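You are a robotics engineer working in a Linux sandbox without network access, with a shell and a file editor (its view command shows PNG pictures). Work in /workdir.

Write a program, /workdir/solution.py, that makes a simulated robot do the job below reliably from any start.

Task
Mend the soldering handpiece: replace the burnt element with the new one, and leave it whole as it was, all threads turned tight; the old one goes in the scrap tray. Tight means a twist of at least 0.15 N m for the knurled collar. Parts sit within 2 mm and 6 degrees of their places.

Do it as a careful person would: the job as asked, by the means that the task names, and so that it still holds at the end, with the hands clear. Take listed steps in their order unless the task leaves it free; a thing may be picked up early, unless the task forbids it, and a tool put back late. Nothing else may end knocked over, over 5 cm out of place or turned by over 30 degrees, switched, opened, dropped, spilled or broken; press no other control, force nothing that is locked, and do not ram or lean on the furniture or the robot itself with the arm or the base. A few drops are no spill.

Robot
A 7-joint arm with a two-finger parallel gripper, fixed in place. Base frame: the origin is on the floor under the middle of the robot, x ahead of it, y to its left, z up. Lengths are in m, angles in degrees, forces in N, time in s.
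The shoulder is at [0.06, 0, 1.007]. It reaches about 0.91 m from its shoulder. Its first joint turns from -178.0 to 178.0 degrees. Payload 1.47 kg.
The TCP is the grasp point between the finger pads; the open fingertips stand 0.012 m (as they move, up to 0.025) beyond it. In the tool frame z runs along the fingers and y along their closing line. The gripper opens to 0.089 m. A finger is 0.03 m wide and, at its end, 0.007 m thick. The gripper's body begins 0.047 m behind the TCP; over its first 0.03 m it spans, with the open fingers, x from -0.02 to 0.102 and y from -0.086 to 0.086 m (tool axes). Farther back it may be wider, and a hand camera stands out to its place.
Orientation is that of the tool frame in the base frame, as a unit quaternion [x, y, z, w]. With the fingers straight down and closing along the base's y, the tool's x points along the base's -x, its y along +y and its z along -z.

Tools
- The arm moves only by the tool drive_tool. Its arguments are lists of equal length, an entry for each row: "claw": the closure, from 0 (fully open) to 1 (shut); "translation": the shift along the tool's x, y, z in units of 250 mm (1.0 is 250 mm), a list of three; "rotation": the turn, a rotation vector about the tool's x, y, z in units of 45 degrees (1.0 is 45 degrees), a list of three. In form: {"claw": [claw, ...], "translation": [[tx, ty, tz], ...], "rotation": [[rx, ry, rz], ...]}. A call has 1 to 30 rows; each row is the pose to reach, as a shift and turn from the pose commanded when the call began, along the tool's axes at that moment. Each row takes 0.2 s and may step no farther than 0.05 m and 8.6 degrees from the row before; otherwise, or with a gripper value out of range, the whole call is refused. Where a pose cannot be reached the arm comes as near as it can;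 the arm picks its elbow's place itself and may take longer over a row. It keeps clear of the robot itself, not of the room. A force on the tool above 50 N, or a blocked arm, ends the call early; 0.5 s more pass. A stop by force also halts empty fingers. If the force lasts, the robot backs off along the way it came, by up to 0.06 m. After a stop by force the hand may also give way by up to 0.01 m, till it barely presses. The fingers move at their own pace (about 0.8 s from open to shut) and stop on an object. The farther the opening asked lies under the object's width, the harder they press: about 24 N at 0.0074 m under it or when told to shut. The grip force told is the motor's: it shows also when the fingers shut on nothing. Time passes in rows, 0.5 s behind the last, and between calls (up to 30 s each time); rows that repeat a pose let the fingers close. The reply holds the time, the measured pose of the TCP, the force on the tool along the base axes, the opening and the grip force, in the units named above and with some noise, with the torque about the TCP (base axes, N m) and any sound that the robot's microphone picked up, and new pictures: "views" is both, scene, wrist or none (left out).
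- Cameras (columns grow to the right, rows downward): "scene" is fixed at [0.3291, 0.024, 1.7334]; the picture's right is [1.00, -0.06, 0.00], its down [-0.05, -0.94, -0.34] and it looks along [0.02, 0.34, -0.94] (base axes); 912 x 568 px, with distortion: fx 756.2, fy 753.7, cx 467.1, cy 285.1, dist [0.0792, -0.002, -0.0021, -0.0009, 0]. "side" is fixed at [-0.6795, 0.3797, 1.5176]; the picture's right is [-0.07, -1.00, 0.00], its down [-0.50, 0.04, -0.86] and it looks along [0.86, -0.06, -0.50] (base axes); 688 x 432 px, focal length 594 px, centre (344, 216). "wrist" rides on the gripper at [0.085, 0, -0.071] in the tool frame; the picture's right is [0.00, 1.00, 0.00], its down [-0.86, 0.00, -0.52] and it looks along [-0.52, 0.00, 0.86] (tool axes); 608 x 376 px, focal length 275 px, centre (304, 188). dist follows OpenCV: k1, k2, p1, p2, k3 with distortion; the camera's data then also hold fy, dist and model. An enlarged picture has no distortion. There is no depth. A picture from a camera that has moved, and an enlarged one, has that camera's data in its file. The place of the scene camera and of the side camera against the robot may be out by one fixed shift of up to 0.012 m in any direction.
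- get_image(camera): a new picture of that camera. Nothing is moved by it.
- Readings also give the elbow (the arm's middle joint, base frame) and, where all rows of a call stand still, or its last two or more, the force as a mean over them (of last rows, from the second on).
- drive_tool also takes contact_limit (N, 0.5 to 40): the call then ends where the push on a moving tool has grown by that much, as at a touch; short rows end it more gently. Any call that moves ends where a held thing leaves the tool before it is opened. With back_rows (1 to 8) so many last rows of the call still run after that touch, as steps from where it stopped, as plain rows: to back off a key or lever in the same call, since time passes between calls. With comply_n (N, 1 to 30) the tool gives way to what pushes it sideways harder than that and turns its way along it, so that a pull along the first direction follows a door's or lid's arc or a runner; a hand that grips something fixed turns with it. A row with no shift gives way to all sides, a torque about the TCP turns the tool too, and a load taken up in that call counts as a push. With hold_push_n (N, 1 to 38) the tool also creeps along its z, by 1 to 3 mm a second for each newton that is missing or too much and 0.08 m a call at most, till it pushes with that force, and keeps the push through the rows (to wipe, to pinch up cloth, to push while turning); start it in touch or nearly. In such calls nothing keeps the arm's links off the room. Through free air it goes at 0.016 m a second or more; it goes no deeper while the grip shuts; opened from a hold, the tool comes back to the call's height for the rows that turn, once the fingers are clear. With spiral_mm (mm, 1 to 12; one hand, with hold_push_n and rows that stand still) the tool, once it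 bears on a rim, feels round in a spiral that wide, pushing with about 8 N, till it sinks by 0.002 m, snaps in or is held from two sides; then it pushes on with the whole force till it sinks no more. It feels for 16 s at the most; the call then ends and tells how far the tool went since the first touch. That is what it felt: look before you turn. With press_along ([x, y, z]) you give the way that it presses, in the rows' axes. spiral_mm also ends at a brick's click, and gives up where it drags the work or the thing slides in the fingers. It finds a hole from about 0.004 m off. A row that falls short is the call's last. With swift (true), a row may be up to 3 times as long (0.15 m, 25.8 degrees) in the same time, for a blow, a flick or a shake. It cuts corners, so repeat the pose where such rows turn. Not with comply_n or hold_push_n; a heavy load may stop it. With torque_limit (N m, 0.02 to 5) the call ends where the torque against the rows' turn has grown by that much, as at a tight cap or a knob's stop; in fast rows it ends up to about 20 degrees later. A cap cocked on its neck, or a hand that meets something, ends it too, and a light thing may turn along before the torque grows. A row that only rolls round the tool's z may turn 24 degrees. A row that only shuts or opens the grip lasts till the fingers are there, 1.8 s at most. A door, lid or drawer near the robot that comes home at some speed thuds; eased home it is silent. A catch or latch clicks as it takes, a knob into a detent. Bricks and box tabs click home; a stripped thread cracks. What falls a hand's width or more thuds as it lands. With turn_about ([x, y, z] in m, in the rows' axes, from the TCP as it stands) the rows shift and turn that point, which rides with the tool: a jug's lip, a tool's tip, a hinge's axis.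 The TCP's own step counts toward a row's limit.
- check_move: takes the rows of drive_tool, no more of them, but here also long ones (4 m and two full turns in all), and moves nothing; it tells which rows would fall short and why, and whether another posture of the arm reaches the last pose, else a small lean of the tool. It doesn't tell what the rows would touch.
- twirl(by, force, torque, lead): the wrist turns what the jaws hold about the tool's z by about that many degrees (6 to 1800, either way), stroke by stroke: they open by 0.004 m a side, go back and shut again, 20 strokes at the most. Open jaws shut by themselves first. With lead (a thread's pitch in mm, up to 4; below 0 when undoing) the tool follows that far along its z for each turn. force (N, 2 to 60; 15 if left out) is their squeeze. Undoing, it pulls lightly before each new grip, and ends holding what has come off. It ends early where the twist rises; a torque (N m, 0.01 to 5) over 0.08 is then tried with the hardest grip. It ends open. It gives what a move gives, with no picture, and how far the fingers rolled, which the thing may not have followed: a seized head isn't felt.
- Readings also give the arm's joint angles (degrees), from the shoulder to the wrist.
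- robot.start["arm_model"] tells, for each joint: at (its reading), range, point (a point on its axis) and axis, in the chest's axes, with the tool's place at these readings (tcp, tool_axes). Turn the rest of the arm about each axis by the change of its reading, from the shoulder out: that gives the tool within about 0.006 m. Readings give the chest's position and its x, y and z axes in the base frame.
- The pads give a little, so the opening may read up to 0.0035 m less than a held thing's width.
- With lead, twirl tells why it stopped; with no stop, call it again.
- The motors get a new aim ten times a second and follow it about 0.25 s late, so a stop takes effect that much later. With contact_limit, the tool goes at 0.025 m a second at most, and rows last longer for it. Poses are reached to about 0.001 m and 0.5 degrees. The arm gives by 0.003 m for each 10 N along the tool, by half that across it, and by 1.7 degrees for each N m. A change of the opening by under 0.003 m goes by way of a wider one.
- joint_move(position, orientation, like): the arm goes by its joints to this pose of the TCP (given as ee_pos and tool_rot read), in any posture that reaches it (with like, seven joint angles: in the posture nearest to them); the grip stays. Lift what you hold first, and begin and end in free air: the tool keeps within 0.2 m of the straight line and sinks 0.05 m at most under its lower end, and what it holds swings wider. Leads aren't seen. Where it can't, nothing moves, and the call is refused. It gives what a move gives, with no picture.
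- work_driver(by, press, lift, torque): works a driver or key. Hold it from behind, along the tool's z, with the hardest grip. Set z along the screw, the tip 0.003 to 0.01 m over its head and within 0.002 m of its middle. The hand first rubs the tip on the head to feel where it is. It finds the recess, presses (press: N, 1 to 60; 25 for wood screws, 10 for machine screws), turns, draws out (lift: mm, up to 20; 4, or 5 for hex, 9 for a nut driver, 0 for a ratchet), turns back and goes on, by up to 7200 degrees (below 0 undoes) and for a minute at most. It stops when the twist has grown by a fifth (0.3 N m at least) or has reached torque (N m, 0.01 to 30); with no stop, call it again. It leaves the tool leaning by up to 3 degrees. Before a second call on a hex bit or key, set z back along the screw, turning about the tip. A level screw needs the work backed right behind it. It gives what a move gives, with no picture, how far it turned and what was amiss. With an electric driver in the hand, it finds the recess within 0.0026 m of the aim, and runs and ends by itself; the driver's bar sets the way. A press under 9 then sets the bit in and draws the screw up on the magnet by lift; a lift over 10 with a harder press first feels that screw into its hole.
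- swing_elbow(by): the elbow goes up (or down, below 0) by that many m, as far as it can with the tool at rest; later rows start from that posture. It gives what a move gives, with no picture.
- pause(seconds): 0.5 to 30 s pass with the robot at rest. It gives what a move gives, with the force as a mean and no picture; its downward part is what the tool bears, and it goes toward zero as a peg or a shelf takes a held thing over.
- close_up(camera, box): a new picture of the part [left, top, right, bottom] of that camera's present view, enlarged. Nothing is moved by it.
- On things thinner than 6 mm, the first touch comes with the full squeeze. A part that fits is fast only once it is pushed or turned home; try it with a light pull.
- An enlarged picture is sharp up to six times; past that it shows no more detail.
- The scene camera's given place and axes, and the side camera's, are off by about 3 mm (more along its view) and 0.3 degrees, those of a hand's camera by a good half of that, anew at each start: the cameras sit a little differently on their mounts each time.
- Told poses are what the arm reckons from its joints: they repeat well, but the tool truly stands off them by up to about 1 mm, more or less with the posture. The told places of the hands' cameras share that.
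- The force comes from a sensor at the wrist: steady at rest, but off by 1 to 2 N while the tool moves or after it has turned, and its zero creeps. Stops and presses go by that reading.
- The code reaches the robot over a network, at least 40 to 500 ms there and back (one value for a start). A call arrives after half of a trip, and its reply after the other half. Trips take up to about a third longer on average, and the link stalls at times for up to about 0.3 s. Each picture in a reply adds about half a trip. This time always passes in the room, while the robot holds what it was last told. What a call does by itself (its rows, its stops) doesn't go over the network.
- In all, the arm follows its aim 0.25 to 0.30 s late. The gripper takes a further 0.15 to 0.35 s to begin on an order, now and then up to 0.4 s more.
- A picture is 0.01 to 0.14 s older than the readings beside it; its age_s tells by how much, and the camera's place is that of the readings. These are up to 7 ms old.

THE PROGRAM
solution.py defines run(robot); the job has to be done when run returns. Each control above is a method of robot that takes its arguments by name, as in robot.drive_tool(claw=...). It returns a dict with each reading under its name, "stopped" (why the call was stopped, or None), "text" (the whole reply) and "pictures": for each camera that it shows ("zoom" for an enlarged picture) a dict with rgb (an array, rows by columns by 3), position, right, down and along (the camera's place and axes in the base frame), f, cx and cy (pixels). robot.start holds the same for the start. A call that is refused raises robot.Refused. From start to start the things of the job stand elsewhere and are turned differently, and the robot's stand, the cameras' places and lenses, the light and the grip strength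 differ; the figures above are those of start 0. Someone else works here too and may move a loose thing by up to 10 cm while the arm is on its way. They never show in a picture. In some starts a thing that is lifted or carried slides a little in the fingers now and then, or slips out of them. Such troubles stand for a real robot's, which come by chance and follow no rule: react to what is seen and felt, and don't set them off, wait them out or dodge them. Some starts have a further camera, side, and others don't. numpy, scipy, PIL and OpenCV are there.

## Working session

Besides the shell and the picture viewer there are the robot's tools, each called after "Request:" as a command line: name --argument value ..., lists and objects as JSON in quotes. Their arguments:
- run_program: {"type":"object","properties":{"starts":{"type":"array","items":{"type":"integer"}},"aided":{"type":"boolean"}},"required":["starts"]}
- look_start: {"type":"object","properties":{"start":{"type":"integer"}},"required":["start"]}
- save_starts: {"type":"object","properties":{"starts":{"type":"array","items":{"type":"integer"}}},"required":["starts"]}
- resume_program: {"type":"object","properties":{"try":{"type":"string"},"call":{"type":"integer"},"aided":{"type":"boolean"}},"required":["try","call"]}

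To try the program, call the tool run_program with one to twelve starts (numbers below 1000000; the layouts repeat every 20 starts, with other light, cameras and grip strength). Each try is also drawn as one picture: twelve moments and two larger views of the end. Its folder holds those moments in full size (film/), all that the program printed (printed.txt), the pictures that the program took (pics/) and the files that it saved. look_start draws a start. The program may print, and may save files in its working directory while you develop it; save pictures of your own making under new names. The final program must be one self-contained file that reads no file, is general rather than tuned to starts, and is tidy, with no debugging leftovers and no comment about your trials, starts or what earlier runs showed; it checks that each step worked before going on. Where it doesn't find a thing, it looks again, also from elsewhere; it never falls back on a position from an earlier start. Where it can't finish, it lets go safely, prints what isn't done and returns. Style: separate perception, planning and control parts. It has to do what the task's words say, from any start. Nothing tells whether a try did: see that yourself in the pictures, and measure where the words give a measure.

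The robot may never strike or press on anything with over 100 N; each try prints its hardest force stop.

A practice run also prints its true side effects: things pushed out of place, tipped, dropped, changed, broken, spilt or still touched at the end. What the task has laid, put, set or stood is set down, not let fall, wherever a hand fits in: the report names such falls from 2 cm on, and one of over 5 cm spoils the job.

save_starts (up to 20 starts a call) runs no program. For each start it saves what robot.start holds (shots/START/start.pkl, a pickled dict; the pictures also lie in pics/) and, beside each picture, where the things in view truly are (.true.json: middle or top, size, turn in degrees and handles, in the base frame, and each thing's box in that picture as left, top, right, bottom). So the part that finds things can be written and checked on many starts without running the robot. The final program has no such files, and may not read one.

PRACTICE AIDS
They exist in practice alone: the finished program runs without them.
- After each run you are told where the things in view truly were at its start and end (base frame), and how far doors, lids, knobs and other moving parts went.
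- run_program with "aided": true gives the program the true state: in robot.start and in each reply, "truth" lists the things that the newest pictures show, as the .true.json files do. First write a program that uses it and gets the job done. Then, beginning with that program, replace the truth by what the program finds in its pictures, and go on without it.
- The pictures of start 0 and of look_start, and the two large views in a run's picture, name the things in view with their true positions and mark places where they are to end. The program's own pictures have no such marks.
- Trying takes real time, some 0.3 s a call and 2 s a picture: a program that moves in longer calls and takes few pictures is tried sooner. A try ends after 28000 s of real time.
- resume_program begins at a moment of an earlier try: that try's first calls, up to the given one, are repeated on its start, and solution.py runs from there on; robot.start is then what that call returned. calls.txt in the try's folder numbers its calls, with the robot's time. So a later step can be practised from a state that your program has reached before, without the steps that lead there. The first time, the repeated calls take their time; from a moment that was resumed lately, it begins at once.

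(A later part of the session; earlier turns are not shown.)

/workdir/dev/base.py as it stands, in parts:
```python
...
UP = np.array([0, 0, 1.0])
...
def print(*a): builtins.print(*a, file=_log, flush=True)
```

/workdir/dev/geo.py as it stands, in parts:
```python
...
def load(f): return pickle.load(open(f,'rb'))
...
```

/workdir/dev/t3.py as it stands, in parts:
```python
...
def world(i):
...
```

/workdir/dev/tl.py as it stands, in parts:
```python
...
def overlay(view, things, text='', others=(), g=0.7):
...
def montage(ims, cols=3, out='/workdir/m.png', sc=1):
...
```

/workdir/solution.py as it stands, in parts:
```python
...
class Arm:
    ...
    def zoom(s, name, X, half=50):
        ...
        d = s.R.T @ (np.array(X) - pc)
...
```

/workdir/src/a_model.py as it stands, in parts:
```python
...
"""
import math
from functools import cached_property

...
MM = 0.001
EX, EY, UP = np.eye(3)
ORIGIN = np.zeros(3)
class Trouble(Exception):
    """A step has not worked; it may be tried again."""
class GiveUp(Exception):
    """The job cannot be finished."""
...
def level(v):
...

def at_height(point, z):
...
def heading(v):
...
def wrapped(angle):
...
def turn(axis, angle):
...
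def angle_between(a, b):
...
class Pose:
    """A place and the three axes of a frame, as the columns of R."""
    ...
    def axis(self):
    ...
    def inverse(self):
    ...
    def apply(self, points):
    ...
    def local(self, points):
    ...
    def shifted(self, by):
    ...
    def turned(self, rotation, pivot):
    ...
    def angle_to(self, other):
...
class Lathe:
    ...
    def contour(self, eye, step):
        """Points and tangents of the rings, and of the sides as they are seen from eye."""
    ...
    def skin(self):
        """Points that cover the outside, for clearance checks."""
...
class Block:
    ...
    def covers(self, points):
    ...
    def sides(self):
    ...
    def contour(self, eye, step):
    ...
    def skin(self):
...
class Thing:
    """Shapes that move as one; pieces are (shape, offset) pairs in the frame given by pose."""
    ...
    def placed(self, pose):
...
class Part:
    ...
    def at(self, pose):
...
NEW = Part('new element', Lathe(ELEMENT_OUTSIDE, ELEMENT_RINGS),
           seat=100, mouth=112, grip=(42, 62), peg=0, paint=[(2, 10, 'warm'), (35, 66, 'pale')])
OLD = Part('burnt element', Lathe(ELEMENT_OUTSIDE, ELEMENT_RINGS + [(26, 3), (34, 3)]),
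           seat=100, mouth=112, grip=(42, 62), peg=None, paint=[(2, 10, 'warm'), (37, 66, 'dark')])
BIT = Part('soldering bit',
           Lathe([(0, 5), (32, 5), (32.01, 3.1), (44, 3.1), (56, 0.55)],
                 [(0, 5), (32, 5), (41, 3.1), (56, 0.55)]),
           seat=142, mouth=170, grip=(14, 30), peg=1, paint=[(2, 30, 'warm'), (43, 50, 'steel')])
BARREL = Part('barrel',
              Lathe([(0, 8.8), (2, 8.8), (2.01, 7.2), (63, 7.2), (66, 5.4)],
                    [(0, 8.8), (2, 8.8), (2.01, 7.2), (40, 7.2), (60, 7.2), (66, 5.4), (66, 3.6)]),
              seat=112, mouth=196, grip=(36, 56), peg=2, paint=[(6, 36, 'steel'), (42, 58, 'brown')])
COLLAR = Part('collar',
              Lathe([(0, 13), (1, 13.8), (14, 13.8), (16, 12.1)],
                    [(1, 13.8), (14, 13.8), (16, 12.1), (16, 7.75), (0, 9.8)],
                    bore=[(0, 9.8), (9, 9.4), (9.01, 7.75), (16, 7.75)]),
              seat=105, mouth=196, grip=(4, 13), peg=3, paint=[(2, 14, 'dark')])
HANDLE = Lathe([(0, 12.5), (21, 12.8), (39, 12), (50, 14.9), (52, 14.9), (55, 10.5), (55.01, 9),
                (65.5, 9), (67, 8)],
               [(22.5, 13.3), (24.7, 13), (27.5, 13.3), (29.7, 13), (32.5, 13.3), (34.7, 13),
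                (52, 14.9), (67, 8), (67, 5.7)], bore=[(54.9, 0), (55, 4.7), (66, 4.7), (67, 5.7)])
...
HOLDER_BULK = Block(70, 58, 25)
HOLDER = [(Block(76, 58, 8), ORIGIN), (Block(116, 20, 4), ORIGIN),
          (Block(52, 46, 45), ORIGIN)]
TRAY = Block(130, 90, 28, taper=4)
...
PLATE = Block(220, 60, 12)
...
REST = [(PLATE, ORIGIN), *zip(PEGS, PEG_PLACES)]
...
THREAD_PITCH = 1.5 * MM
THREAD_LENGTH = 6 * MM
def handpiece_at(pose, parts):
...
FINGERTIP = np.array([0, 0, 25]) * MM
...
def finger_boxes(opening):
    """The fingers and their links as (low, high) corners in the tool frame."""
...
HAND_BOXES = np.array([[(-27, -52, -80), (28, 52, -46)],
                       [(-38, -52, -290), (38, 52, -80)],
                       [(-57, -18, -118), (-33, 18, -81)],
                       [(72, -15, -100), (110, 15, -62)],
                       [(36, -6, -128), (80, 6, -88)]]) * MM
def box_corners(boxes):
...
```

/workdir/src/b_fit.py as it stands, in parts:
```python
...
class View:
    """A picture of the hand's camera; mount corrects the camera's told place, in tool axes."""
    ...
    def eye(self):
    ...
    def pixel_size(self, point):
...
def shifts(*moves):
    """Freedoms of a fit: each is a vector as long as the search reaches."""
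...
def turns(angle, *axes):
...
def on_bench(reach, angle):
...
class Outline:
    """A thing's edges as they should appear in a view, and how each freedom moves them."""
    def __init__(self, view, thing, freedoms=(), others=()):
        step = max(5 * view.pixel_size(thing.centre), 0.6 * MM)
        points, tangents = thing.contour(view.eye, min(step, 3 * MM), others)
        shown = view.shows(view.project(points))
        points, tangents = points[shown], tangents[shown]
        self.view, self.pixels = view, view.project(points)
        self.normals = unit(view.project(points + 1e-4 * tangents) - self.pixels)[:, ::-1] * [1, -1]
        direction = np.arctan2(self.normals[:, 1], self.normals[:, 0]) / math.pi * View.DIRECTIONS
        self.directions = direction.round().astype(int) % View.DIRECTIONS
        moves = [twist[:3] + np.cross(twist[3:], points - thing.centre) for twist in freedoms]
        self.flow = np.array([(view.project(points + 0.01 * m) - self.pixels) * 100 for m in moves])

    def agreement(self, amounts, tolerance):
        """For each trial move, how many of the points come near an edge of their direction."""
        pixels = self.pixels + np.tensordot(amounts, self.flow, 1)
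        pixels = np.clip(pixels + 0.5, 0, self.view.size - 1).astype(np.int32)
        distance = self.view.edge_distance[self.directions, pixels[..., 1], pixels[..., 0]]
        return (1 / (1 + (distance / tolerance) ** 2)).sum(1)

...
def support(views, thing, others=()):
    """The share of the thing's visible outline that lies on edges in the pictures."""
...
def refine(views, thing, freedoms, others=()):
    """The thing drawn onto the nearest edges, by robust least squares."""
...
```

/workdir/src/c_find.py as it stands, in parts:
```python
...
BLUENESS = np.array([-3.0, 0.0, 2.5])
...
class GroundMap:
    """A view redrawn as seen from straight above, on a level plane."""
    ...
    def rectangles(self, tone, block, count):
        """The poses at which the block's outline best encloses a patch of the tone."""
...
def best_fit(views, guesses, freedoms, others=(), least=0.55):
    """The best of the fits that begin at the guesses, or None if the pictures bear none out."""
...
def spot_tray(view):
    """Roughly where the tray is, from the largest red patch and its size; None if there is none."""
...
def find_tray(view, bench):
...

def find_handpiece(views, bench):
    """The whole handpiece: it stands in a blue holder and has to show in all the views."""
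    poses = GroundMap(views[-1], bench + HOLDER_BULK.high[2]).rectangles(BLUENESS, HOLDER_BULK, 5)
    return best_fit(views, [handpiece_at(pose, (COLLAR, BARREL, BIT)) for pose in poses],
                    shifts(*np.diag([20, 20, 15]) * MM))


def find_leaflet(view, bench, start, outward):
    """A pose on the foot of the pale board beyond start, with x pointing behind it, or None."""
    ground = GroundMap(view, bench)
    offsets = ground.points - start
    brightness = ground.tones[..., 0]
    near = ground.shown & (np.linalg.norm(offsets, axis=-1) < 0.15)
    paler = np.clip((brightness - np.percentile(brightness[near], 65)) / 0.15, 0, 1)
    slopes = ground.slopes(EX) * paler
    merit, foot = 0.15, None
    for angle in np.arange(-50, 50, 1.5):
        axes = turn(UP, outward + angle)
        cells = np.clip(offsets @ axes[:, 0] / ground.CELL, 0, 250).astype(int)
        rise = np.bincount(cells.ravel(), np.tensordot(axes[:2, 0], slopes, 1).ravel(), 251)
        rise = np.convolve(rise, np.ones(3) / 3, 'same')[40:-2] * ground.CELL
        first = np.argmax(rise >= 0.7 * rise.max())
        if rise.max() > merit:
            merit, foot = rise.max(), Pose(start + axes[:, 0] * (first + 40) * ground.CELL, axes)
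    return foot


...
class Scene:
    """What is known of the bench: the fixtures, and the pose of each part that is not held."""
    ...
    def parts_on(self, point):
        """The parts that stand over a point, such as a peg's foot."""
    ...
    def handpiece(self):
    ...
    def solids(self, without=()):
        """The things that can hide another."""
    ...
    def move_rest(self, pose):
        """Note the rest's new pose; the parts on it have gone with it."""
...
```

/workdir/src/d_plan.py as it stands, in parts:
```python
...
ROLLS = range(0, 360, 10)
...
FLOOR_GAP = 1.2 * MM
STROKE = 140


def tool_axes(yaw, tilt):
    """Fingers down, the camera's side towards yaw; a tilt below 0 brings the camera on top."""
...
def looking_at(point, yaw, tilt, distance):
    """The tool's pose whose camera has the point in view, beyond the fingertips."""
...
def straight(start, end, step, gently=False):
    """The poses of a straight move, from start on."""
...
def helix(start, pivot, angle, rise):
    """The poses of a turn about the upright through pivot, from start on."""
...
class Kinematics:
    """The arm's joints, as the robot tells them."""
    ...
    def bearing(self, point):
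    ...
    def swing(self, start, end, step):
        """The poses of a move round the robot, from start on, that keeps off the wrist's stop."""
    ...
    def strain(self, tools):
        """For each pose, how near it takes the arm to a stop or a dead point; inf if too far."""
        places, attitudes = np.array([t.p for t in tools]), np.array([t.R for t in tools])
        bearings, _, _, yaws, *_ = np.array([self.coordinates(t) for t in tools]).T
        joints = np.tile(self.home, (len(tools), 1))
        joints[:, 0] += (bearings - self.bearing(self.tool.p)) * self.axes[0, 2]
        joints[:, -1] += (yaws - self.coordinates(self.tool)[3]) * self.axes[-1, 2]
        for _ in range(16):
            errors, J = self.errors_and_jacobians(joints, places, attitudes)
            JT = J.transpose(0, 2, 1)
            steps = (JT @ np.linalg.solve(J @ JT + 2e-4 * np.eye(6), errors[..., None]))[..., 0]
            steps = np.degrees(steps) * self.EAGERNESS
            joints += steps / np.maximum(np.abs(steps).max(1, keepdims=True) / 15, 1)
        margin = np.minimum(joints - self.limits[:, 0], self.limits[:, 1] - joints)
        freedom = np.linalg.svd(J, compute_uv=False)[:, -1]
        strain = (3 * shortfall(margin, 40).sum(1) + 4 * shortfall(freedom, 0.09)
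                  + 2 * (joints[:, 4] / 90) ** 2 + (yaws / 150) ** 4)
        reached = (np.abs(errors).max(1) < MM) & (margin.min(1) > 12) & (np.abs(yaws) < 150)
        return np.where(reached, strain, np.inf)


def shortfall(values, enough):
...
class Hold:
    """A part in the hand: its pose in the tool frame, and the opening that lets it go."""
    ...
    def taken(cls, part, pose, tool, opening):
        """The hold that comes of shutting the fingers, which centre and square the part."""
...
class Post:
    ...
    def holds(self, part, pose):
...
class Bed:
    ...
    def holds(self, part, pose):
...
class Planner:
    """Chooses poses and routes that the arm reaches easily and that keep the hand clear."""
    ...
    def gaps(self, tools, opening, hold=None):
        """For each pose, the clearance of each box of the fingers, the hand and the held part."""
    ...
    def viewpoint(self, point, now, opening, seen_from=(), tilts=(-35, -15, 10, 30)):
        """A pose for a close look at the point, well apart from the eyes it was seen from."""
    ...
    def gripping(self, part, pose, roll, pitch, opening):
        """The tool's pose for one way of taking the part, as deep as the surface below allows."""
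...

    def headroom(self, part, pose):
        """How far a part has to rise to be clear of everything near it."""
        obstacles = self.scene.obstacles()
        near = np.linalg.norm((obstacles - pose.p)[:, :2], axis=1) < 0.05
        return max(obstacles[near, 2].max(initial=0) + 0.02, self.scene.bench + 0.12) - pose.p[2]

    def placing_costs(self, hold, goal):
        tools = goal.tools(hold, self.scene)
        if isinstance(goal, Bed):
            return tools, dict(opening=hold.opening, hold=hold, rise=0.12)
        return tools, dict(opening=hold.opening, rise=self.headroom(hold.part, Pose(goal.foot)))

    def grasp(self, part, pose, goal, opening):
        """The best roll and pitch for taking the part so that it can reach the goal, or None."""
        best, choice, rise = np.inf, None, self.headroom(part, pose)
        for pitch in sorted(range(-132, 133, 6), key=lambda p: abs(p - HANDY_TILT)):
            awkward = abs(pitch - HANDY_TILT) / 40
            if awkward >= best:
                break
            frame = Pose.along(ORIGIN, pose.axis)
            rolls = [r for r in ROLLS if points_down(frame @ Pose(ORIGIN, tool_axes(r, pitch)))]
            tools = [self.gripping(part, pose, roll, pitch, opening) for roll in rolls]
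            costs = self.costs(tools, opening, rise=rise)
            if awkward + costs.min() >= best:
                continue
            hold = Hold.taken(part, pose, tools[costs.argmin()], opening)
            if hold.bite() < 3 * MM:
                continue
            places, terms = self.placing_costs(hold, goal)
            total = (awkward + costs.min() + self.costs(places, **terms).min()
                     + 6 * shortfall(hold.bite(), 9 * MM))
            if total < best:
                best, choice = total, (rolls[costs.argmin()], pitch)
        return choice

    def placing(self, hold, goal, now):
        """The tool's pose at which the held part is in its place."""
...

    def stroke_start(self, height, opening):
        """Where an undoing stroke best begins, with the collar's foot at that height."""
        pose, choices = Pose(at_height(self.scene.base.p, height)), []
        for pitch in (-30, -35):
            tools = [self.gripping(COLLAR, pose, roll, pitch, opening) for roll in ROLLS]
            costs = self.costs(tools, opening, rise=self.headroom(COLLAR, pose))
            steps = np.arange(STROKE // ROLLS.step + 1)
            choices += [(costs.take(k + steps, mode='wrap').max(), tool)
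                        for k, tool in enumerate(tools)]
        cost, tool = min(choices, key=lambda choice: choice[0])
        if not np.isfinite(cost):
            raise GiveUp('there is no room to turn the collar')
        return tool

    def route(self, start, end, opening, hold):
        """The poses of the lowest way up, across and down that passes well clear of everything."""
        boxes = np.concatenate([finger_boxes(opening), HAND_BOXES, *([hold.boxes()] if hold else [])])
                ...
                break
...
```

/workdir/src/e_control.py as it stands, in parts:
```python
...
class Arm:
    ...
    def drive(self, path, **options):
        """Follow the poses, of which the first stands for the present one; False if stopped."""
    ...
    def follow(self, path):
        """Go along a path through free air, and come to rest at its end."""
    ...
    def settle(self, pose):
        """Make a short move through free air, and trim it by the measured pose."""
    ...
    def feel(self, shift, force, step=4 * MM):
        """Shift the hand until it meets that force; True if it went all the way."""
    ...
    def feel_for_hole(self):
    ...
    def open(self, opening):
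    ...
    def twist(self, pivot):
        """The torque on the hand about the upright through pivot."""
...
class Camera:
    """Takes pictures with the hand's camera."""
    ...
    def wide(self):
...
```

```bash
cd /workdir && cat > dev/t4.py <<'E'
exec(open('/workdir/dev/t3.py').read().split("if __name__")[0])
K,sc,P=world(0)
for tilt in (-50,-30,-12,40):
  print('tilt',tilt)
  for r in (.38,.48,.56,.64,.70):
    tools=[Pose(np.array([.06,0,.85])+r*turn(UP,50)[:,0]-tool_axes(50+y,tilt)@FINGERTIP,tool_axes(50+y,tilt)) for y in range(0,150,15)]
    print(r,K.strain(tools),K.strain([t.shifted(UP*.12) for t in tools]))
E
python3 dev/t4.py
```

```text
tilt -50
0.38 [ inf  inf 4.02 2.32 1.34 0.88 0.82 0.94 1.27 1.85] [ inf  inf 2.14 1.33 0.82 0.65 0.59 0.61 0.87 1.41]
0.48 [1.27 5.46 2.92 1.8  1.23 0.89 0.72 0.72 0.91 1.4 ] [3.39 3.55 1.49 1.07 0.88 0.73 0.65 0.64 0.73 1.31]
0.56 [0.48 4.89 2.7  1.73 1.2  0.88 0.71 0.66 1.5   inf] [3.54 3.01 1.47 1.11 0.9  0.75 0.67 0.78 3.93  inf]
0.64 [0.7  4.51 2.39 1.53 1.09 0.82 0.84  inf  inf  inf] [3.36 2.53 1.33 1.04 0.86 0.73 1.14  inf  inf  inf]
0.7 [1.1  4.04 2.04 1.31 0.97 0.91  inf  inf  inf  inf] [2.6  2.05 1.13 0.93 0.79 1.12  inf  inf  inf  inf]
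tilt -30
0.38 [ inf 3.34 2.21 1.2  0.76 0.5  0.43 0.47 0.77 1.43] [0.72 0.67 0.54 0.39 0.3  0.32 0.35 0.41 0.57 1.13]
0.48 [2.72 2.17 1.19 0.65 0.54 0.46 0.43 0.45 0.63 1.2 ] [0.11 0.11 0.21 0.3  0.33 0.34 0.36 0.42 0.55 0.97]
0.56 [1.86 1.49 0.85 0.55 0.48 0.42 0.4  0.44 0.57 1.19] [0.09 0.1  0.21 0.29 0.32 0.33 0.36 0.43 0.8  2.02]
0.64 [0.91 0.76 0.47 0.41 0.39 0.37 0.42 1.02  inf  inf] [0.01 0.07 0.18 0.25 0.29 0.32 0.73 4.74  inf  inf]
0.7 [0.32 0.3  0.27 0.32 0.33 0.57 2.41  inf  inf  inf] [0.   0.05 0.14 0.22 0.39 1.36  inf  inf  inf  inf]
tilt -12
0.38 [0.39 0.37 0.33 0.26 0.2  0.18 0.2  0.3  0.45 0.88] [0.01 0.01 0.02 0.04 0.06 0.11 0.17 0.28 0.44 0.79]
0.48 [0.   0.01 0.03 0.06 0.09 0.13 0.19 0.29 0.45 0.82] [0.   0.   0.02 0.04 0.07 0.11 0.17 0.28 0.44 0.75]
0.56 [0.   0.01 0.03 0.05 0.08 0.12 0.18 0.29 0.44 0.77] [0.   0.   0.02 0.04 0.06 0.1  0.17 0.28 0.44 0.74]
0.64 [0.   0.   0.02 0.04 0.07 0.11 0.19 0.38 0.71 1.25] [0.   0.   0.01 0.04 0.1  0.24 0.53 1.07 2.14  inf]
0.7 [0.01 0.02 0.06 0.14 0.32 0.69 1.49 4.64  inf  inf] [0.29 0.33 0.47 0.78 1.51  inf  inf  inf  inf  inf]
tilt 40
0.38 [0.   0.01 0.05 0.11 0.2  0.34 0.53 0.82 1.44 2.43] [0.   0.01 0.05 0.1  0.18 0.29 0.44 0.62 0.88 1.41]
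0.48 [0.15 0.11 0.07 0.12 0.22 0.36 0.56 0.85 1.26 1.86] [1.08 0.79 0.34 0.15 0.22 0.33 0.48 0.68 0.93 1.23]
0.56 [ inf  inf  inf 1.43 0.4  0.36 0.55 0.82 1.21 1.75] [ inf  inf  inf  inf 1.07 0.39 0.5  0.69 0.94 1.25]
0.64 [ inf  inf  inf  inf  inf 1.81 0.6  0.76 1.1  1.56] [ inf  inf  inf  inf  inf  inf 0.91 0.68 0.91 1.2 ]
0.7 [ inf  inf  inf  inf  inf  inf 4.87 0.88 1.   1.39] [ inf  inf  inf  inf  inf  inf  inf 1.3  0.88 1.13]
```

```bash
cd /workdir && python3 - <<'E'
p='/workdir/src/d_plan.py'; s=open(p).read()
s=s.replace("4 * shortfall(freedom, 0.09)","2.5 * shortfall(freedom, 0.09)").replace("+ 2 * (joints[:, 4] / 90) ** 2","+ (joints[:, 4] / 90) ** 2")
a=s.index("    def stroke_start"); b=s.index("    def route")
s=s[:a]+'''    def stroke(self, opening):
        """Where a stroke that undoes the collar best begins, and how far it can turn."""
        pose, choices = Pose(at_height(self.scene.base.p, self.scene.poses[COLLAR].p[2])), []
        for pitch in (-30, -35):
            tools = [self.gripping(COLLAR, pose, roll, pitch, opening) for roll in ROLLS]
            costs = np.tile(self.costs(tools, opening, rise=self.headroom(pose)), 2)
            choices += [(costs[k:k + sweep // ROLLS.step + 1].max() - sweep / 30, tool, sweep)
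                        for k, tool in enumerate(tools) for sweep in (140, 100, 60)]
        cost, tool, sweep = min(choices, key=lambda choice: choice[0])
        if not np.isfinite(cost):
            raise Trouble('there is no room to turn the collar')
        return tool, sweep

'''+s[b:]
s=s.replace("STROKE = 140\n","")
s=s.replace("def headroom(self, part, pose)","def headroom(self, pose)").replace("self.headroom(hold.part, Pose","self.headroom(Pose").replace("self.headroom(part, pose)","self.headroom(pose)")
open(p,'w').write(s)
E
cat > src/f_job.py <<'E'


# ----------------------------------------------------------------------------------------------
# The job
# ----------------------------------------------------------------------------------------------

ATTEMPTS = 7
SURE = 0.6
FINGER_ROOM = 14 * MM
TIGHT = 0.15


class Scout:
    """Carries the camera about and keeps the scene up to date."""

    def __init__(self, arm, camera, kinematics):
        self.arm, self.camera, self.kinematics = arm, camera, kinematics
        self.scene = self.planner = None
        self.references = []

    def travel(self, tool):
        self.arm.follow(self.planner.route(self.arm.pose, tool, self.arm.width, self.arm.hold))

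    def survey(self):
        """Find the handpiece, the rest with the new element, the tray and the leaflet."""
        self.set_base(self.search_handpiece())
        self.measure_handpiece()
        self.find_loose_things()

    def set_base(self, base):
        self.scene = Scene(base)
        self.planner = Planner(self.kinematics, self.scene)

    def lookout(self, bearing, reach):
        """A look straight down from the height at which the hand began."""
        height = max(self.kinematics.tool.p[2], self.kinematics.shoulder[2] + 0.08)
        tool = Pose(self.kinematics.pose(bearing, reach, height, 0, 0, 0, 0).p, tool_axes(bearing, -30))
        self.arm.follow(self.kinematics.swing(self.arm.pose, tool, 0.04))
        return self.camera.wide()

    def search_handpiece(self):
        tray = spot_tray(self.camera.first)
        ahead = self.kinematics.bearing(self.arm.pose.p if tray is None else tray)
        for reach in (0.42, 0.55, 0.32):
            for aside in (0, 25, -25, 60, -60):
                first = self.lookout(ahead + aside, reach)
                tray = spot_tray(first)
                if tray is None or not find_tray(first, tray[2] - TRAY.high[2]):
                    continue
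                holders = spot_holders(first, tray[2] - TRAY.high[2])
                zooms = [[self.camera.zoom(guess.skin(), 0.04)] for guess in holders]
                self.lookout(self.kinematics.bearing(holders[0].centre) + 15, reach - 0.04)
                for guess, views in zip(holders, zooms):
                    views.append(self.camera.zoom(guess.skin(), 0.04))
                    found = best_fit(views, [guess], shifts(*np.eye(3) * 0.025))
                    if found:
                        return found.pose
        raise GiveUp('the handpiece was not found')

    def measure_handpiece(self):
        """Sight the handpiece from all round, which also shows how the camera sits on the hand."""
        guess, views, sightings = self.scene.handpiece(), [], []
        outward = self.kinematics.bearing(guess.centre)
        for yaw, tilt in ((0, -20), (75, -15), (125, 25), (-75, -15), (-125, 25)):
            tool = looking_at(guess.centre + UP * 0.03, outward + yaw, tilt, 0.2)
            if not np.isfinite(self.planner.costs([tool], self.arm.width).min()):
                continue
            self.travel(tool)
            view = self.camera.zoom(guess.skin(), 8 * MM)
            found = best_fit([view], [guess], shifts(*np.eye(3) * 8 * MM))
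            if found:
                views.append(view)
                sightings.append(found.centre)
        if len(views) < 3:
            raise Trouble('the handpiece did not show from close by')
        centre, self.camera.mount = calibrate(views, sightings)
        self.set_base(guess.pose.shifted(centre - guess.centre))

    def overviews(self):
        """Looks down on the bench from a few places round the handpiece."""
        outward = self.kinematics.bearing(self.scene.base.p)
        for back, aside in ((0.1, 0.1), (0.1, -0.1), (0.0, 0.0)):
            middle = self.scene.base.p + turn(UP, outward) @ [-back, aside, 0]
            self.travel(looking_at(middle, outward, -25, 0.38))
            yield self.camera.wide()

    def find_loose_things(self):
        scene = self.scene
        self.references = list(self.overviews())
        scene.leaflet = find_leaflet(self.references[-1], scene.bench, scene.base.p,
                                     self.kinematics.bearing(scene.base.p))
        scene.holder = fit(self.references, scene.holder, turns(20, UP), [scene.handpiece()])[0]
        scene.tray = clearest(self.references, find_tray, scene.bench)
        plate = clearest(self.references, find_plate, scene.bench)
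        if not scene.tray or not plate:
            raise Trouble('the tray or the rest was not found')
        rests = [Thing(REST, plate.pose @ Pose(ORIGIN, turn(UP, angle))) for angle in (0, 180)]
        rests.sort(key=lambda rest: -rest.pose.R[:, 0] @ (rest.pose.p - self.kinematics.shoulder))
        for scene.rest in rests:
            scene.poses[NEW] = Pose(self.planner.peg(NEW).foot)
            if self.find_on_post(NEW, self.planner.peg(NEW)):
                return
        raise Trouble('the new element was not found')

    def review(self):
        """Look whether the rest or the tray has been moved; True if one has."""
        scene, view, moved = self.scene, self.camera.wide(), False
        if is_gone(view, scene.rest, scene.solids([scene.rest])):
            pose = self.find_again(view, find_plate).pose
            ends_swapped = pose.R[:, 0] @ scene.rest.pose.R[:, 0] < 0
            scene.move_rest(pose @ Pose(ORIGIN, turn(UP, 180 * ends_swapped)))
            moved = True
        if is_gone(view, scene.tray, scene.solids()):
            scene.move_tray(self.find_again(view, find_tray).pose)
            moved = True
        return moved

    def find_again(self, view, finder):
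        for view in itertools.chain([view], self.overviews()):
            found = finder(view, self.scene.bench)
            if found:
                return found
        raise Trouble('the tray or the rest was not found again')

    def approach(self, plan, height):
        """Go to that height over the pose that plan() gives, planning anew if things have moved."""
        for _ in range(4):
            tool = plan()
            hover = tool.shifted(UP * height)
            self.travel(self.planner.aloft(hover, self.arm.width, self.arm.hold))
            if not self.review():
                self.arm.settle(hover)
                return tool
        raise Trouble('the things on the bench do not stay put')

    def two_looks(self, points, margin):
        """Enlarged pictures of the points from two sides."""
        views = []
        for _ in range(2):
            middle = points.mean(0)
            if views or not self.planner.has_in_view(self.arm.pose, middle):
                self.travel(self.planner.viewpoint(middle, self.arm.pose, self.arm.width,
                                                   [view.eye for view in views]))
            views.append(self.camera.zoom(points, margin))
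        return views

    def find_on_post(self, part, post):
        """Look whether the part stands on the post, at any depth, and note where."""
        depths = np.linspace(0, post.entry, int(post.entry / (20 * MM)) + 2)
        guesses = [part.at(Pose(post.foot + UP * depth)) for depth in depths]
        views = self.two_looks(np.vstack([guess.skin() for guess in guesses]), 6 * MM)
        freedoms = shifts(*np.diag([4, 4, 11]) * MM) + turns(6, EX, EY)
        return self.identify(part, views, guesses, freedoms)

    def identify(self, part, views, guesses, freedoms):
        found = best_fit(views, guesses, freedoms, self.scene.solids([part]), SURE)
        if found:
            self.scene.poses[part] = found.pose
        return bool(found)

    def locate(self, part, sites):
        """Find the part at one of the sites, or else wherever it has fallen."""
        self.review()
        for site in sites:
            place = site(part)
            if isinstance(place, Post) and self.find_on_post(part, place):
                return
            if isinstance(place, Bed) and part in self.scene.poses:
                guess = part.at(self.scene.poses[part])
                views = self.two_looks(guess.skin(), 30 * MM)
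                freedoms = on_bench(20 * MM, 25) + shifts(UP * 10 * MM) + turns(10, np.cross(UP, guess.pose.axis))
                if self.identify(part, views, [guess], freedoms):
                    return
        raise GiveUp(f'the {part.name} was not found')

    def sight_part(self, part):
        """The part's pose as seen from just above it."""
        guess = part.at(self.scene.poses[part])
        view = self.camera.zoom(guess.skin(), 6 * MM)
        across = [EX, EY] if abs(guess.pose.axis[2]) > 0.8 else [UP]
        freedoms = shifts(EX * 4 * MM, EY * 4 * MM) + turns(3, *across)
        found = best_fit([view], [guess], freedoms, self.scene.solids([part]), SURE)
        if not found:
            raise Trouble(f'the {part.name} is not where it was')
        self.scene.poses[part] = found.pose
        return found.pose

    def sight_hold(self):
        """See how the part sits between the fingers."""
        hold, tool = self.arm.hold, self.arm.pose
        guess = hold.part.at(tool @ hold.pose)
        view = self.camera.zoom(guess.skin(), 8 * MM)
        x, y, z = guess.pose.R.T
        found = best_fit([view], [guess], shifts(x * 3 * MM, y * MM, z * 10 * MM) + turns(6, y))
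        if found:
            hold.pose = tool.inverse() @ found.pose

    def sight_post(self, part, site):
        """The foot of the site's post as seen from just above it."""
        scene, post = self.scene, site(part)
        held = part.at(self.arm.pose @ self.arm.hold.pose)
        if site == self.planner.peg:
            views = [self.camera.wide(), self.camera.zoom(post.foot[None], 35 * MM)]
            found = best_fit(views, [scene.rest], on_bench(4 * MM, 2), [held, *scene.solids([scene.rest])])
            if not found:
                raise Trouble('the rest is not where it was')
            scene.move_rest(found.pose)
            return site(part).foot
        guess = scene.handpiece()
        view = self.camera.zoom(guess.skin(), 4 * MM)
        found = best_fit([view], [guess], shifts(EX * 2 * MM, EY * 2 * MM), [held]) or guess
        return at_height(found.pose.p, post.foot[2])


class Mender:
    """The steps of the job."""

    def __init__(self, robot):
        self.arm = Arm(robot)
        self.scout = Scout(self.arm, Camera(robot, self.arm), Kinematics(robot.start))

    @property
    def scene(self):
        return self.scout.scene

    @property
    def planner(self):
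        return self.scout.planner

    def mend(self):
        self.scout.survey()
        seat, peg = self.planner.seat, self.planner.peg
        for part in (COLLAR, BARREL, BIT):
            self.bring(part, seat, peg)
        self.bring(OLD, seat, self.planner.scrap)
        for part in (NEW, BIT, BARREL, COLLAR):
            self.bring(part, peg, seat)
        self.screw_collar()
        self.scout.find_on_post(COLLAR, seat(COLLAR))

    def bring(self, part, origin, site):
        for _ in range(ATTEMPTS):
            try:
                if part is COLLAR and part in self.scene.parts_on(self.scene.base.p) and site != self.planner.seat:
                    self.unscrew_collar()
                else:
                    self.pick(part, site)
                self.place(part, site)
            except Trouble as trouble:
                print(f'Trying again: {trouble}.')
                self.let_go()
            self.scout.locate(part, [site, origin])
            if site(part).holds(part, self.scene.poses[part]):
                return
        raise GiveUp(f'the {part.name} could not be put in its place')

    def pick(self, part, site):
        arm, scene, planner = self.arm, self.scene, self.planner
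        opening = part.width + FINGER_ROOM

        def plan():
            way = planner.grasp(part, scene.poses[part], site(part), opening)
            if not way:
                raise Trouble(f'there is no way to take the {part.name}')
            return planner.gripping(part, scene.poses[part], *way, opening)

        arm.open(opening)
        tool = self.scout.approach(plan, planner.headroom(scene.poses[part]) - part.grip[0])
        grip = UP * part.grip.mean()
        before = scene.poses[part].apply(grip)
        pose = self.scout.sight_part(part)
        self.reach_down(tool.shifted(level(pose.apply(grip) - before)))
        arm.grip(Hold.taken(part, pose, arm.pose, opening))
        self.lift(part)

    def reach_down(self, tool):
        arm = self.arm
        arm.settle(Pose(at_height(tool.p, arm.pose.p[2]), tool.R))
        arm.feel(tool.p - arm.pose.p, force=4)
        if not arm.near(tool, 3 * MM, 3):
            raise Trouble('the fingers met something on their way down')

    def lift(self, part):
        pose = self.scene.poses.pop(part)
        if not self.arm.feel(UP * self.planner.overlap(part, pose), force=20):
            raise Trouble(f'the {part.name} does not come off')

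    def place(self, part, site):
        arm, hold = self.arm, self.arm.hold
        for _ in range(3):
            hover = site(part).entry + 15 * MM
            tool = self.scout.approach(lambda: self.planner.placing(hold, site(part), arm.pose), hover)
            aimed = tool @ hold.pose
            self.scout.sight_hold()
            if isinstance(site(part), Bed):
                arm.feel(-UP * hover, force=2, step=2 * MM)
                break
            aimed.p = at_height(self.scout.sight_post(part, site), aimed.p[2])
            if self.insert(aimed @ hold.pose.inverse(), site(part).entry):
                break
        else:
            raise Trouble(f'the {part.name} does not go on')
        self.scene.poses[part] = arm.pose @ hold.pose
        arm.open(hold.opening)
        self.rise()

    def insert(self, tool, entry):
        """Lower the held part onto its post, feeling round if it catches; True if it went on."""
        arm = self.arm
        arm.settle(tool.shifted(UP * (entry + 5 * MM)))
        for _ in range(3):
            arm.feel(UP * (tool.p[2] - arm.pose.p[2] - 4 * MM), force=3, step=2 * MM)
            if arm.pose.p[2] < tool.p[2] + 3 * MM:
                return True
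            arm.feel_for_hole()
        arm.feel(UP * (tool.p[2] + entry + 15 * MM - arm.pose.p[2]), force=20)
        return False

    def rise(self):
        """Draw the open fingers up, clear of what stands under them."""
        arm = self.arm
        height = self.planner.headroom(Pose(arm.pose.apply(FINGERTIP)))
        arm.follow(straight(arm.pose, arm.pose.shifted(UP * max(height, 0)), 0.02, gently=True))

    def let_go(self):
        """Set down whatever is between the fingers, and rise."""
        arm = self.arm
        arm.hold = None
        if arm.opening == 0 and arm.width > 2 * MM:
            arm.feel(UP * (self.scene.bench - arm.pose.p[2]), force=3)
        arm.open(min(arm.width + FINGER_ROOM, WIDE_OPEN))
        self.rise()

    def reach_collar(self):
        opening = COLLAR.width + FINGER_ROOM
        tool, sweep = self.planner.stroke(opening)
        self.arm.open(opening)
        return tool, sweep, Hold.taken(COLLAR, self.scene.poses[COLLAR], tool, opening)

    def unscrew_collar(self):
        """Undo the collar stroke by stroke until it follows a light pull, and lift it off."""
        arm, pivot = self.arm, self.scene.base.p
        tool, sweep, hold = self.reach_collar()
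        lead = THREAD_PITCH * sweep / 360
        self.scout.approach(lambda: tool, self.planner.headroom(self.scene.poses[COLLAR]))
        self.reach_down(tool)
        for _ in range(math.ceil(1.7 * THREAD_LENGTH / lead)):
            arm.settle(tool)
            arm.grip(hold)
            arm.follow(helix(tool, pivot, sweep, lead))
            tool = tool.shifted(UP * lead)
            if self.follows_pull():
                return self.lift(COLLAR)
            arm.open(hold.opening)
            arm.follow(helix(arm.pose, pivot, -sweep, tool.p[2] - arm.pose.p[2]))
        raise Trouble('the collar does not come off its thread')

    def follows_pull(self):
        arm = self.arm
        start = arm.pose.p[2]
        for pull in (2.5 * MM, 5 * MM):
            arm.drive([arm.pose] + [arm.pose.shifted(UP * 2.5 * MM)] * 2)
            if arm.pose.p[2] - start < 0.7 * pull:
                return False
        return True

    def screw_collar(self):
        """Run the collar down its thread stroke by stroke, and turn it tight."""
        arm, pivot = self.arm, self.scene.base.p
        tool, sweep, hold = self.reach_collar()
        lead = THREAD_PITCH * sweep / 360
        tool = tool.turned(turn(UP, sweep), pivot)
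        lowest = tool.p[2] - (self.scene.poses[COLLAR].p[2] - self.scene.bench - COLLAR.seat)
        self.scout.approach(lambda: tool, self.planner.headroom(self.scene.poses[COLLAR]))
        self.reach_down(tool)
        for _ in range(math.ceil(1.7 * THREAD_LENGTH / lead)):
            arm.settle(tool)
            arm.grip(hold)
            stopped = not arm.drive(helix(tool, pivot, -sweep, -lead - 0.5 * MM), torque_limit=0.2)
            tight = stopped and self.tighten(hold)
            arm.open(hold.opening)
            if tight:
                return self.rise()
            tool = Pose(at_height(tool.p, max(tool.p[2] - lead, lowest)), tool.R)
            back = wrapped(heading(tool.R[:, 1]) - heading(arm.pose.R[:, 1]))
            arm.follow(helix(arm.pose, pivot, back, tool.p[2] - arm.pose.p[2]))
        raise Trouble('the collar does not get tight')

    def tighten(self, hold):
        """Turn on in small steps; True if the twist, against that of the open hand, was enough."""
        arm, pivot = self.arm, self.scene.base.p
        twists = []
        for _ in range(16):
            arm.drive(helix(arm.pose, pivot, -2, 0))
            twists.append(arm.twist(pivot))
            if len(twists) > 1 and min(twists[-2:]) > 1.7 * TIGHT:
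                break
        arm.open(hold.opening)
        return min(twists[-2:]) - arm.twist(pivot) > 1.4 * TIGHT


def run(robot):
    Mender(robot).mend()
E
python3 - <<'E'
p='/workdir/src/c_find.py'; s=open(p).read()
a=s.index('def find_handpiece'); b=s.index('def find_leaflet')
s=s[:a]+'''def clearest(views, finder, bench):
    """Of what the finder finds in each view, the one that all the views bear out best."""
    found = [finder(view, bench) for view in views]
    return max(filter(None, found), key=lambda thing: support(views, thing), default=None)


def is_gone(view, thing, others):
    """Whether the view should show a good part of the thing, and does not."""
    whole = len(thing.contour(view.eye, Outline.step(view, thing))[0])
    if len(Outline(view, thing, (), others).pixels) < 0.4 * whole:
        return False
    return support([view], refine([view], thing, on_bench(3 * MM, 2), others), others) < 0.65


def spot_holders(view, bench):
    """Whole handpieces at the places that look most like the blue holder."""
    poses = GroundMap(view, bench + HOLDER_BULK.high[2]).rectangles(BLUENESS, HOLDER_BULK, 3)
    return [handpiece_at(pose, (COLLAR, BARREL, BIT)) for pose in poses]


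'''+s[b:]
s+='''
    def move_tray(self, pose):
        for part, old in self.poses.items():
            if TRAY.covers(self.tray.pose.local(part.at(old).centre)):
                self.poses[part] = pose @ self.tray.pose.inverse() @ old
        self.tray = self.tray.placed(pose)
'''
open(p,'w').write(s)
p='/workdir/src/b_fit.py'; s=open(p).read()
s=s.replace('''        step = max(5 * view.pixel_size(thing.centre), 0.6 * MM)
        points, tangents = thing.contour(view.eye, min(step, 3 * MM), others)
''','''        points, tangents = thing.contour(view.eye, self.step(view, thing), others)
''')
s=s.replace('''    def agreement(self''','''    @staticmethod
    def step(view, thing):
        return np.clip(5 * view.pixel_size(thing.centre), 0.6 * MM, 3 * MM)

    def agreement(self''')
open(p,'w').write(s)
p='/workdir/src/a_model.py'; s=open(p).read()
s=s.replace("import math\n","import itertools\nimport math\n")
open(p,'w').write(s)
p='/workdir/src/d_plan.py'; s=open(p).read()
a=s.index("    def route")
s=s[:a]+'''    def overlap(self, part, pose):
        """How far the part has to rise to come off whatever it stands on."""
        obstacles = self.scene.obstacles()
        near = np.linalg.norm((obstacles - pose.p)[:, :2], axis=1) < part.shape.radius + 8 * MM
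        return obstacles[near, 2].max(initial=pose.p[2]) - pose.p[2] + 8 * MM

    def has_in_view(self, tool, point):
        x, y, z = tool.local(point)
        return abs(x) < 0.05 and abs(y) < 0.015 and 0.05 < z < 0.16

    def aloft(self, tool, opening, hold, height=0.1):
        """The pose, raised until the hand and what it holds are that height over the bench."""
        boxes = np.concatenate([finger_boxes(opening), HAND_BOXES, *([hold.boxes()] if hold else [])])
        lowest = tool.apply(box_corners(boxes))[..., 2].min()
        return tool.shifted(UP * max(self.scene.bench + height - lowest, 0))

    def route(self, start, end, opening, hold):
        """The poses of the lowest way up, across and down that passes well clear of everything."""
        for height in np.arange(0.1, 0.26, 0.015):
            first, last = (self.aloft(tool, opening, hold, height) for tool in (start, end))
            if self.gaps(self.kinematics.swing(first, last, 0.02), opening, hold).min() > 15 * MM:
                break
        return (straight(start, first, 0.035, gently=True)
                + self.kinematics.swing(first, last, 0.04)[1:]
                + straight(last, end, 0.03, gently=True)[1:])
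'''
open(p,'w').write(s)
E
cat > dev/hook.py <<'E'


# ---- development hooks (not part of the final program) ----
import pickle, time, traceback, builtins, sys
np.set_printoptions(precision=2, suppress=True, linewidth=200)
_log = open('log.txt', 'w')
_S = dict(n=0, calls=0, truth={}, t=0, robot=None)
def L(*a): builtins.print('[%d %.0fs]' % (_S['calls'], _S['t']), *a, file=_log, flush=True)
def print(*a): L('PRINT', *a); builtins.print(*a)
_TN = {'new element': 'new element', 'burnt element': 'burnt element', 'soldering bit': 'copper soldering bit', 'barrel': 'steel barrel', 'collar': 'knurled collar'}
_PARTS = [NEW, OLD, BIT, BARREL, COLLAR]
def _caller(skip=()):
    f = sys._getframe(2); names = []
    while f and len(names) < 2:
        n = f.f_code.co_name
        if n not in ('<listcomp>', '<lambda>', 'best_fit', 'drive', 'follow', 'w', 'view', '<genexpr>'): names.append(n)
        f = f.f_back
    return '<'.join(names)
class _Proxy:
    def __init__(s, r): s._r = r; s.start = r.start; s.Refused = r.Refused
    def __getattr__(s, name):
        def w(**kw):
            if 'before' in _S: _S['before'](name, kw)
            o = getattr(s._r, name)(**kw); _S['calls'] += 1; _S['t'] = o.get('time_s', _S['t'])
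            if o.get('truth'): _S['truth'] = {t['name']: t for t in o['truth']}
            if 'ee_pos' in o and name not in ('get_image', 'close_up'):
                R = Rotation.from_quat(o['tool_rot']).as_matrix(); tip = np.array(o['ee_pos']) + R @ FINGERTIP
                heard = [l for l in o['text'].split('\n') if 'heard' in l or 'short' in l or 'sank' in l or 'spiral' in l]
                L('  ', _caller(), len(kw.get('claw', [])), 'tip', np.round(tip * 1000, 1), 'F', o['contact_force'], 'Mz', o['moment'][2], 'w', o['width'], 'q', np.round(o['joint angles']).astype(int), (o['stopped'] or '')[:90], *heard)
            return o
        return w
_view0 = View.__init__
def _view(self, picture, tool, opening, mount):
    _view0(self, picture, tool, opening, mount); _S['n'] += 1; self.n = _S['n']
    P = {k: v for k, v in picture.items() if k != 'rgb'}; P['png'] = cv2.imencode('.png', self.rgb)[1]
    P.update(ee=(tool.p, tool.R), opening=opening, mount=mount, truth=_S['truth'], who=_caller())
    pickle.dump(P, open('v%03d.pkl' % self.n, 'wb'))
View.__init__ = _view
def _name(thing):
    if len(thing.pieces) == 1:
        for p in _PARTS:
            if thing.pieces[0][0] is p.shape: return p.name
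    s = thing.pieces[0][0]
    if s is HANDLE: return 'hp:' + ','.join(p.name for p in _PARTS if any(p.shape is q for q, _ in thing.pieces))
    return 'tray' if s is TRAY else ('plate' if len(thing.pieces) == 1 else 'rest') if s is PLATE else 'holder'
_fits = []
_fit0 = fit
def fit(views, thing, freedoms, others=()):
    t0 = time.process_time(); found, share = _fit0(views, thing, freedoms, others)
    name = _name(thing); t = _S['truth'].get(_TN.get(name))
    err = '' if not t else 'TRUTH err %s tilt %s' % ((found.centre - t['centre']) * 1000, t['tilt'])
    L('FIT#%d' % len(_fits), _caller(), name, [v.n for v in views], 'share %.2f' % share, 'at', found.pose.p * 1000, 'moved', (found.centre - thing.centre) * 1000, '%.1fdeg' % found.pose.angle_to(thing.pose), 'tilt %.1f' % angle_between(found.pose.axis, UP), err, '%.1fs' % (time.process_time() - t0))
    D = lambda t: (_name(t), t.pose.p, t.pose.R)
    _fits.append(dict(views=[v.n for v in views], guess=D(thing), found=D(found), share=share, others=[D(o) for o in others], freedoms=freedoms, who=_caller(), truth=t))
    return found, share
_cal0 = calibrate
def calibrate(views, sightings):
    c, m = _cal0(views, sightings); L('CAL', c * 1000, 'mount', m * 1000)
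    for v, p in zip(views, sightings): L('   resid', (p + v.tool.R @ (m - v.mount) - c) @ v.axes.T * 1000)
    return c, m
def _trace(cls, name):
    f = getattr(cls, name)
    def w(self, *a, **k):
        L('>>', name, *[getattr(x, 'name', None) or getattr(x, '__name__', '') for x in a]); _S[cls.__name__] = self
        return f(self, *a, **k)
    setattr(cls, name, w)
for _n in ('bring', 'pick', 'place', 'let_go', 'unscrew_collar', 'screw_collar', 'tighten'):
    if hasattr(Mender, _n): _trace(Mender, _n)
for _n in ('locate',): _trace(Scout, _n)
_tw0 = Arm.twist
def _tw(self, pivot):
    t = _tw0(self, pivot); L('twist %.3f' % t); return t
Arm.twist = _tw
_run0 = run
def run(robot):
    _S['robot'] = _Proxy(robot)
    try:
        _run0(_S['robot'])
        if 'after' in _S: _S['after']()
    except Exception:
        L(traceback.format_exc()); builtins.print(traceback.format_exc()[-600:])
    finally:
        pickle.dump(_fits, open('fits.pkl', 'wb')); L('cpu', time.process_time())
E
cat > dev/build.sh <<'E'
#!/bin/bash
# build.sh [extra dev files]
cd /workdir && cat src/*.py "$@" > solution.py && python3 -m py_compile solution.py && wc -l solution.py
E
chmod +x dev/build.sh && dev/build.sh dev/hook.py
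cat >> dev/tl.py <<'E'
def loadview(run, n):
    P = pickle.load(open(f'{run}/v{n:03d}.pkl', 'rb')); P['rgb'] = cv2.imdecode(P['png'], 1)
    v = View(P, Pose(*P['ee']), P['opening'], P['mount']); v.truth = P['truth']; v.n = n; v.who = P['who']; return v
PARTS = {p.name: p for p in (NEW, OLD, BIT, BARREL, COLLAR)}
def mkthing(d):
    n, pose = d[0], Pose(d[1], d[2])
    if n in PARTS: return PARTS[n].at(pose)
    if n.startswith('hp:'): return handpiece_at(pose, [PARTS[k] for k in n[3:].split(',') if k])
    return Thing({'tray': [(TRAY, ORIGIN)], 'plate': [(PLATE, ORIGIN)], 'rest': REST, 'holder': HOLDER}[n], pose)
def loadfits(run): return pickle.load(open(run + '/fits.pkl', 'rb'))
E
cat > dev/show.py <<'E'
# show.py run fitnumbers... (vN for a plain view)
exec(open('/workdir/dev/tl.py').read())
import os
run=glob.glob('/workdir/runs/'+sys.argv[1]+'*')[0]; F=loadfits(run); ims=[]
for a in sys.argv[2:]:
    if a[0]=='v': v=loadview(run,int(a[1:])); ims.append(overlay(v,[],a+' '+v.who)); continue
    f=F[int(a)]
    for n in f['views']: ims.append(overlay(loadview(run,n),[mkthing(f['found'])],'#%s v%d %s %s %.2f'%(a,n,f['who'],f['found'][0][:14],f['share']),[mkthing(o) for o in f['others']]))
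montage(ims,int(os.environ.get('C',3)),sc=float(os.environ.get('SC',1)))
E
```

```text
1650 solution.py
```

Request:
run_program --starts '[0,23]' --aided true

```text
start 0: the program ran to its end; ended at 819 s after 374 calls; force stops 0; side effects: none; picture: runs/011_start0/film.png
truly, at the start (base frame, m): copper soldering bit middle [0.428, 0.371, 0.91], turned -45.0 degrees; steel barrel middle [0.428, 0.371, 0.885], turned -45.0 degrees; new element middle [0.232, 0.402, 0.787], turned -52.0 degrees; knurled collar middle [0.428, 0.371, 0.853], turned -45.0 degrees; scrap top [0.523, 0.28, 0.744], turned -14.0 degrees; black peg rest middle [0.295, 0.451, 0.756], turned -52.0 degrees
truly, at the end (base frame, m): copper soldering bit middle [0.427, 0.371, 0.91], turned -64.0 degrees; steel barrel middle [0.428, 0.371, 0.885], turned -42.0 degrees; new element middle [0.428, 0.371, 0.875], turned -70.0 degrees; knurled collar middle [0.428, 0.371, 0.853], turned -123.0 degrees; scrap top [0.523, 0.28, 0.744], turned -14.0 degrees; scrap tray middle [0.523, 0.28, 0.754], turned -14.0 degrees; leaflet middle [0.636, 0.479, 0.873], turned -46.0 degrees; black peg rest middle [0.295, 0.452, 0.756], turned -52.0 degrees; repaired tuner middle [0.72, 0.164, 0.749], turned -50.0 degrees; remote control middle [0.608, 0.049, 0.748], turned -41.0 degrees
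truly, parts that move: white return box inner wall turns from 90 (shut) to 0 (open) degrees: -0 at the start, -0 to -0 on the way, -0 at the end; white return box wall top turns from 90 (shut) to 0 (open) degrees: -0 at the start, -0 to -0 on the way, -0 at the end; white return box front wall turns from 90 (shut) to 0 (open) degrees: -0 at the start, -0 to -0 on the way, -0 at the end; white return box left front ear turns from 90 (shut) to 0 (open) degrees: -0 at the start, -0 to -0 on the way, -0 at the end
Trying again: the rest is not where it was.

start 23: the program ran to its end; ended at 368 s after 176 calls; force stops 0; side effects: none; picture: runs/011_start23/film.png
truly, at the start (base frame, m): copper soldering bit middle [0.463, 0.548, 0.91], turned -45.0 degrees; steel barrel middle [0.463, 0.548, 0.885], turned -45.0 degrees; new element middle [0.347, 0.479, 0.787], turned -11.0 degrees; knurled collar middle [0.463, 0.548, 0.853], turned -45.0 degrees; scrap top [0.567, 0.481, 0.744], turned -55.0 degrees; black peg rest middle [0.362, 0.558, 0.756], turned -11.0 degrees; scrap tray middle [0.567, 0.481, 0.754], turned -55.0 degrees; remote control middle [0.643, 0.226, 0.748], turned -41.0 degrees
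truly, at the end (base frame, m): copper soldering bit middle [0.367, 0.584, 0.8], turned -39.0 degrees; steel barrel middle [0.367, 0.584, 0.785], turned -39.0 degrees; new element middle [0.347, 0.479, 0.787], turned -11.0 degrees; knurled collar middle [0.378, 0.637, 0.76], turned -44.0 degrees; burnt element middle [0.463, 0.548, 0.875], turned -45.0 degrees; scrap top [0.567, 0.481, 0.744], turned -55.0 degrees; black peg rest middle [0.362, 0.558, 0.756], turned -11.0 degrees; scrap tray middle [0.567, 0.481, 0.754], turned -55.0 degrees; leaflet middle [0.628, 0.725, 0.873], turned -46.0 degrees
truly, parts that move: white return box inner wall turns from 90 (shut) to 0 (open) degrees: -0 at the start, -0 to -0 on the way, -0 at the end
Trying again: the soldering bit is not where it was.
File "solution.py", line 1567, in run
    Mender(robot).mend()
    ~~~~~~~~~~~~~~~~~~^^
  File "solution.py", line 1398, in mend
    self.bring(part, seat, peg)
    ~~~~~~~~~~^^^^^^^^^^^^^^^^^
  File "solution.py", line 1632, in w
    return f(self, *a, **k)
  File "solution.py", line 1416, in bring
    self.scout.locate(part, [site, origin])
    ~~~~~~~~~~~~~~~~~^^^^^^^^^^^^^^^^^^^^^^
  File "solution.py", line 1632, in w
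    return f(self, *a, **k)
  File "solution.py", line 1338, in locate
    raise GiveUp(f'the {part.name} was not found')
<run_path>.GiveUp: the soldering bit was not found
```

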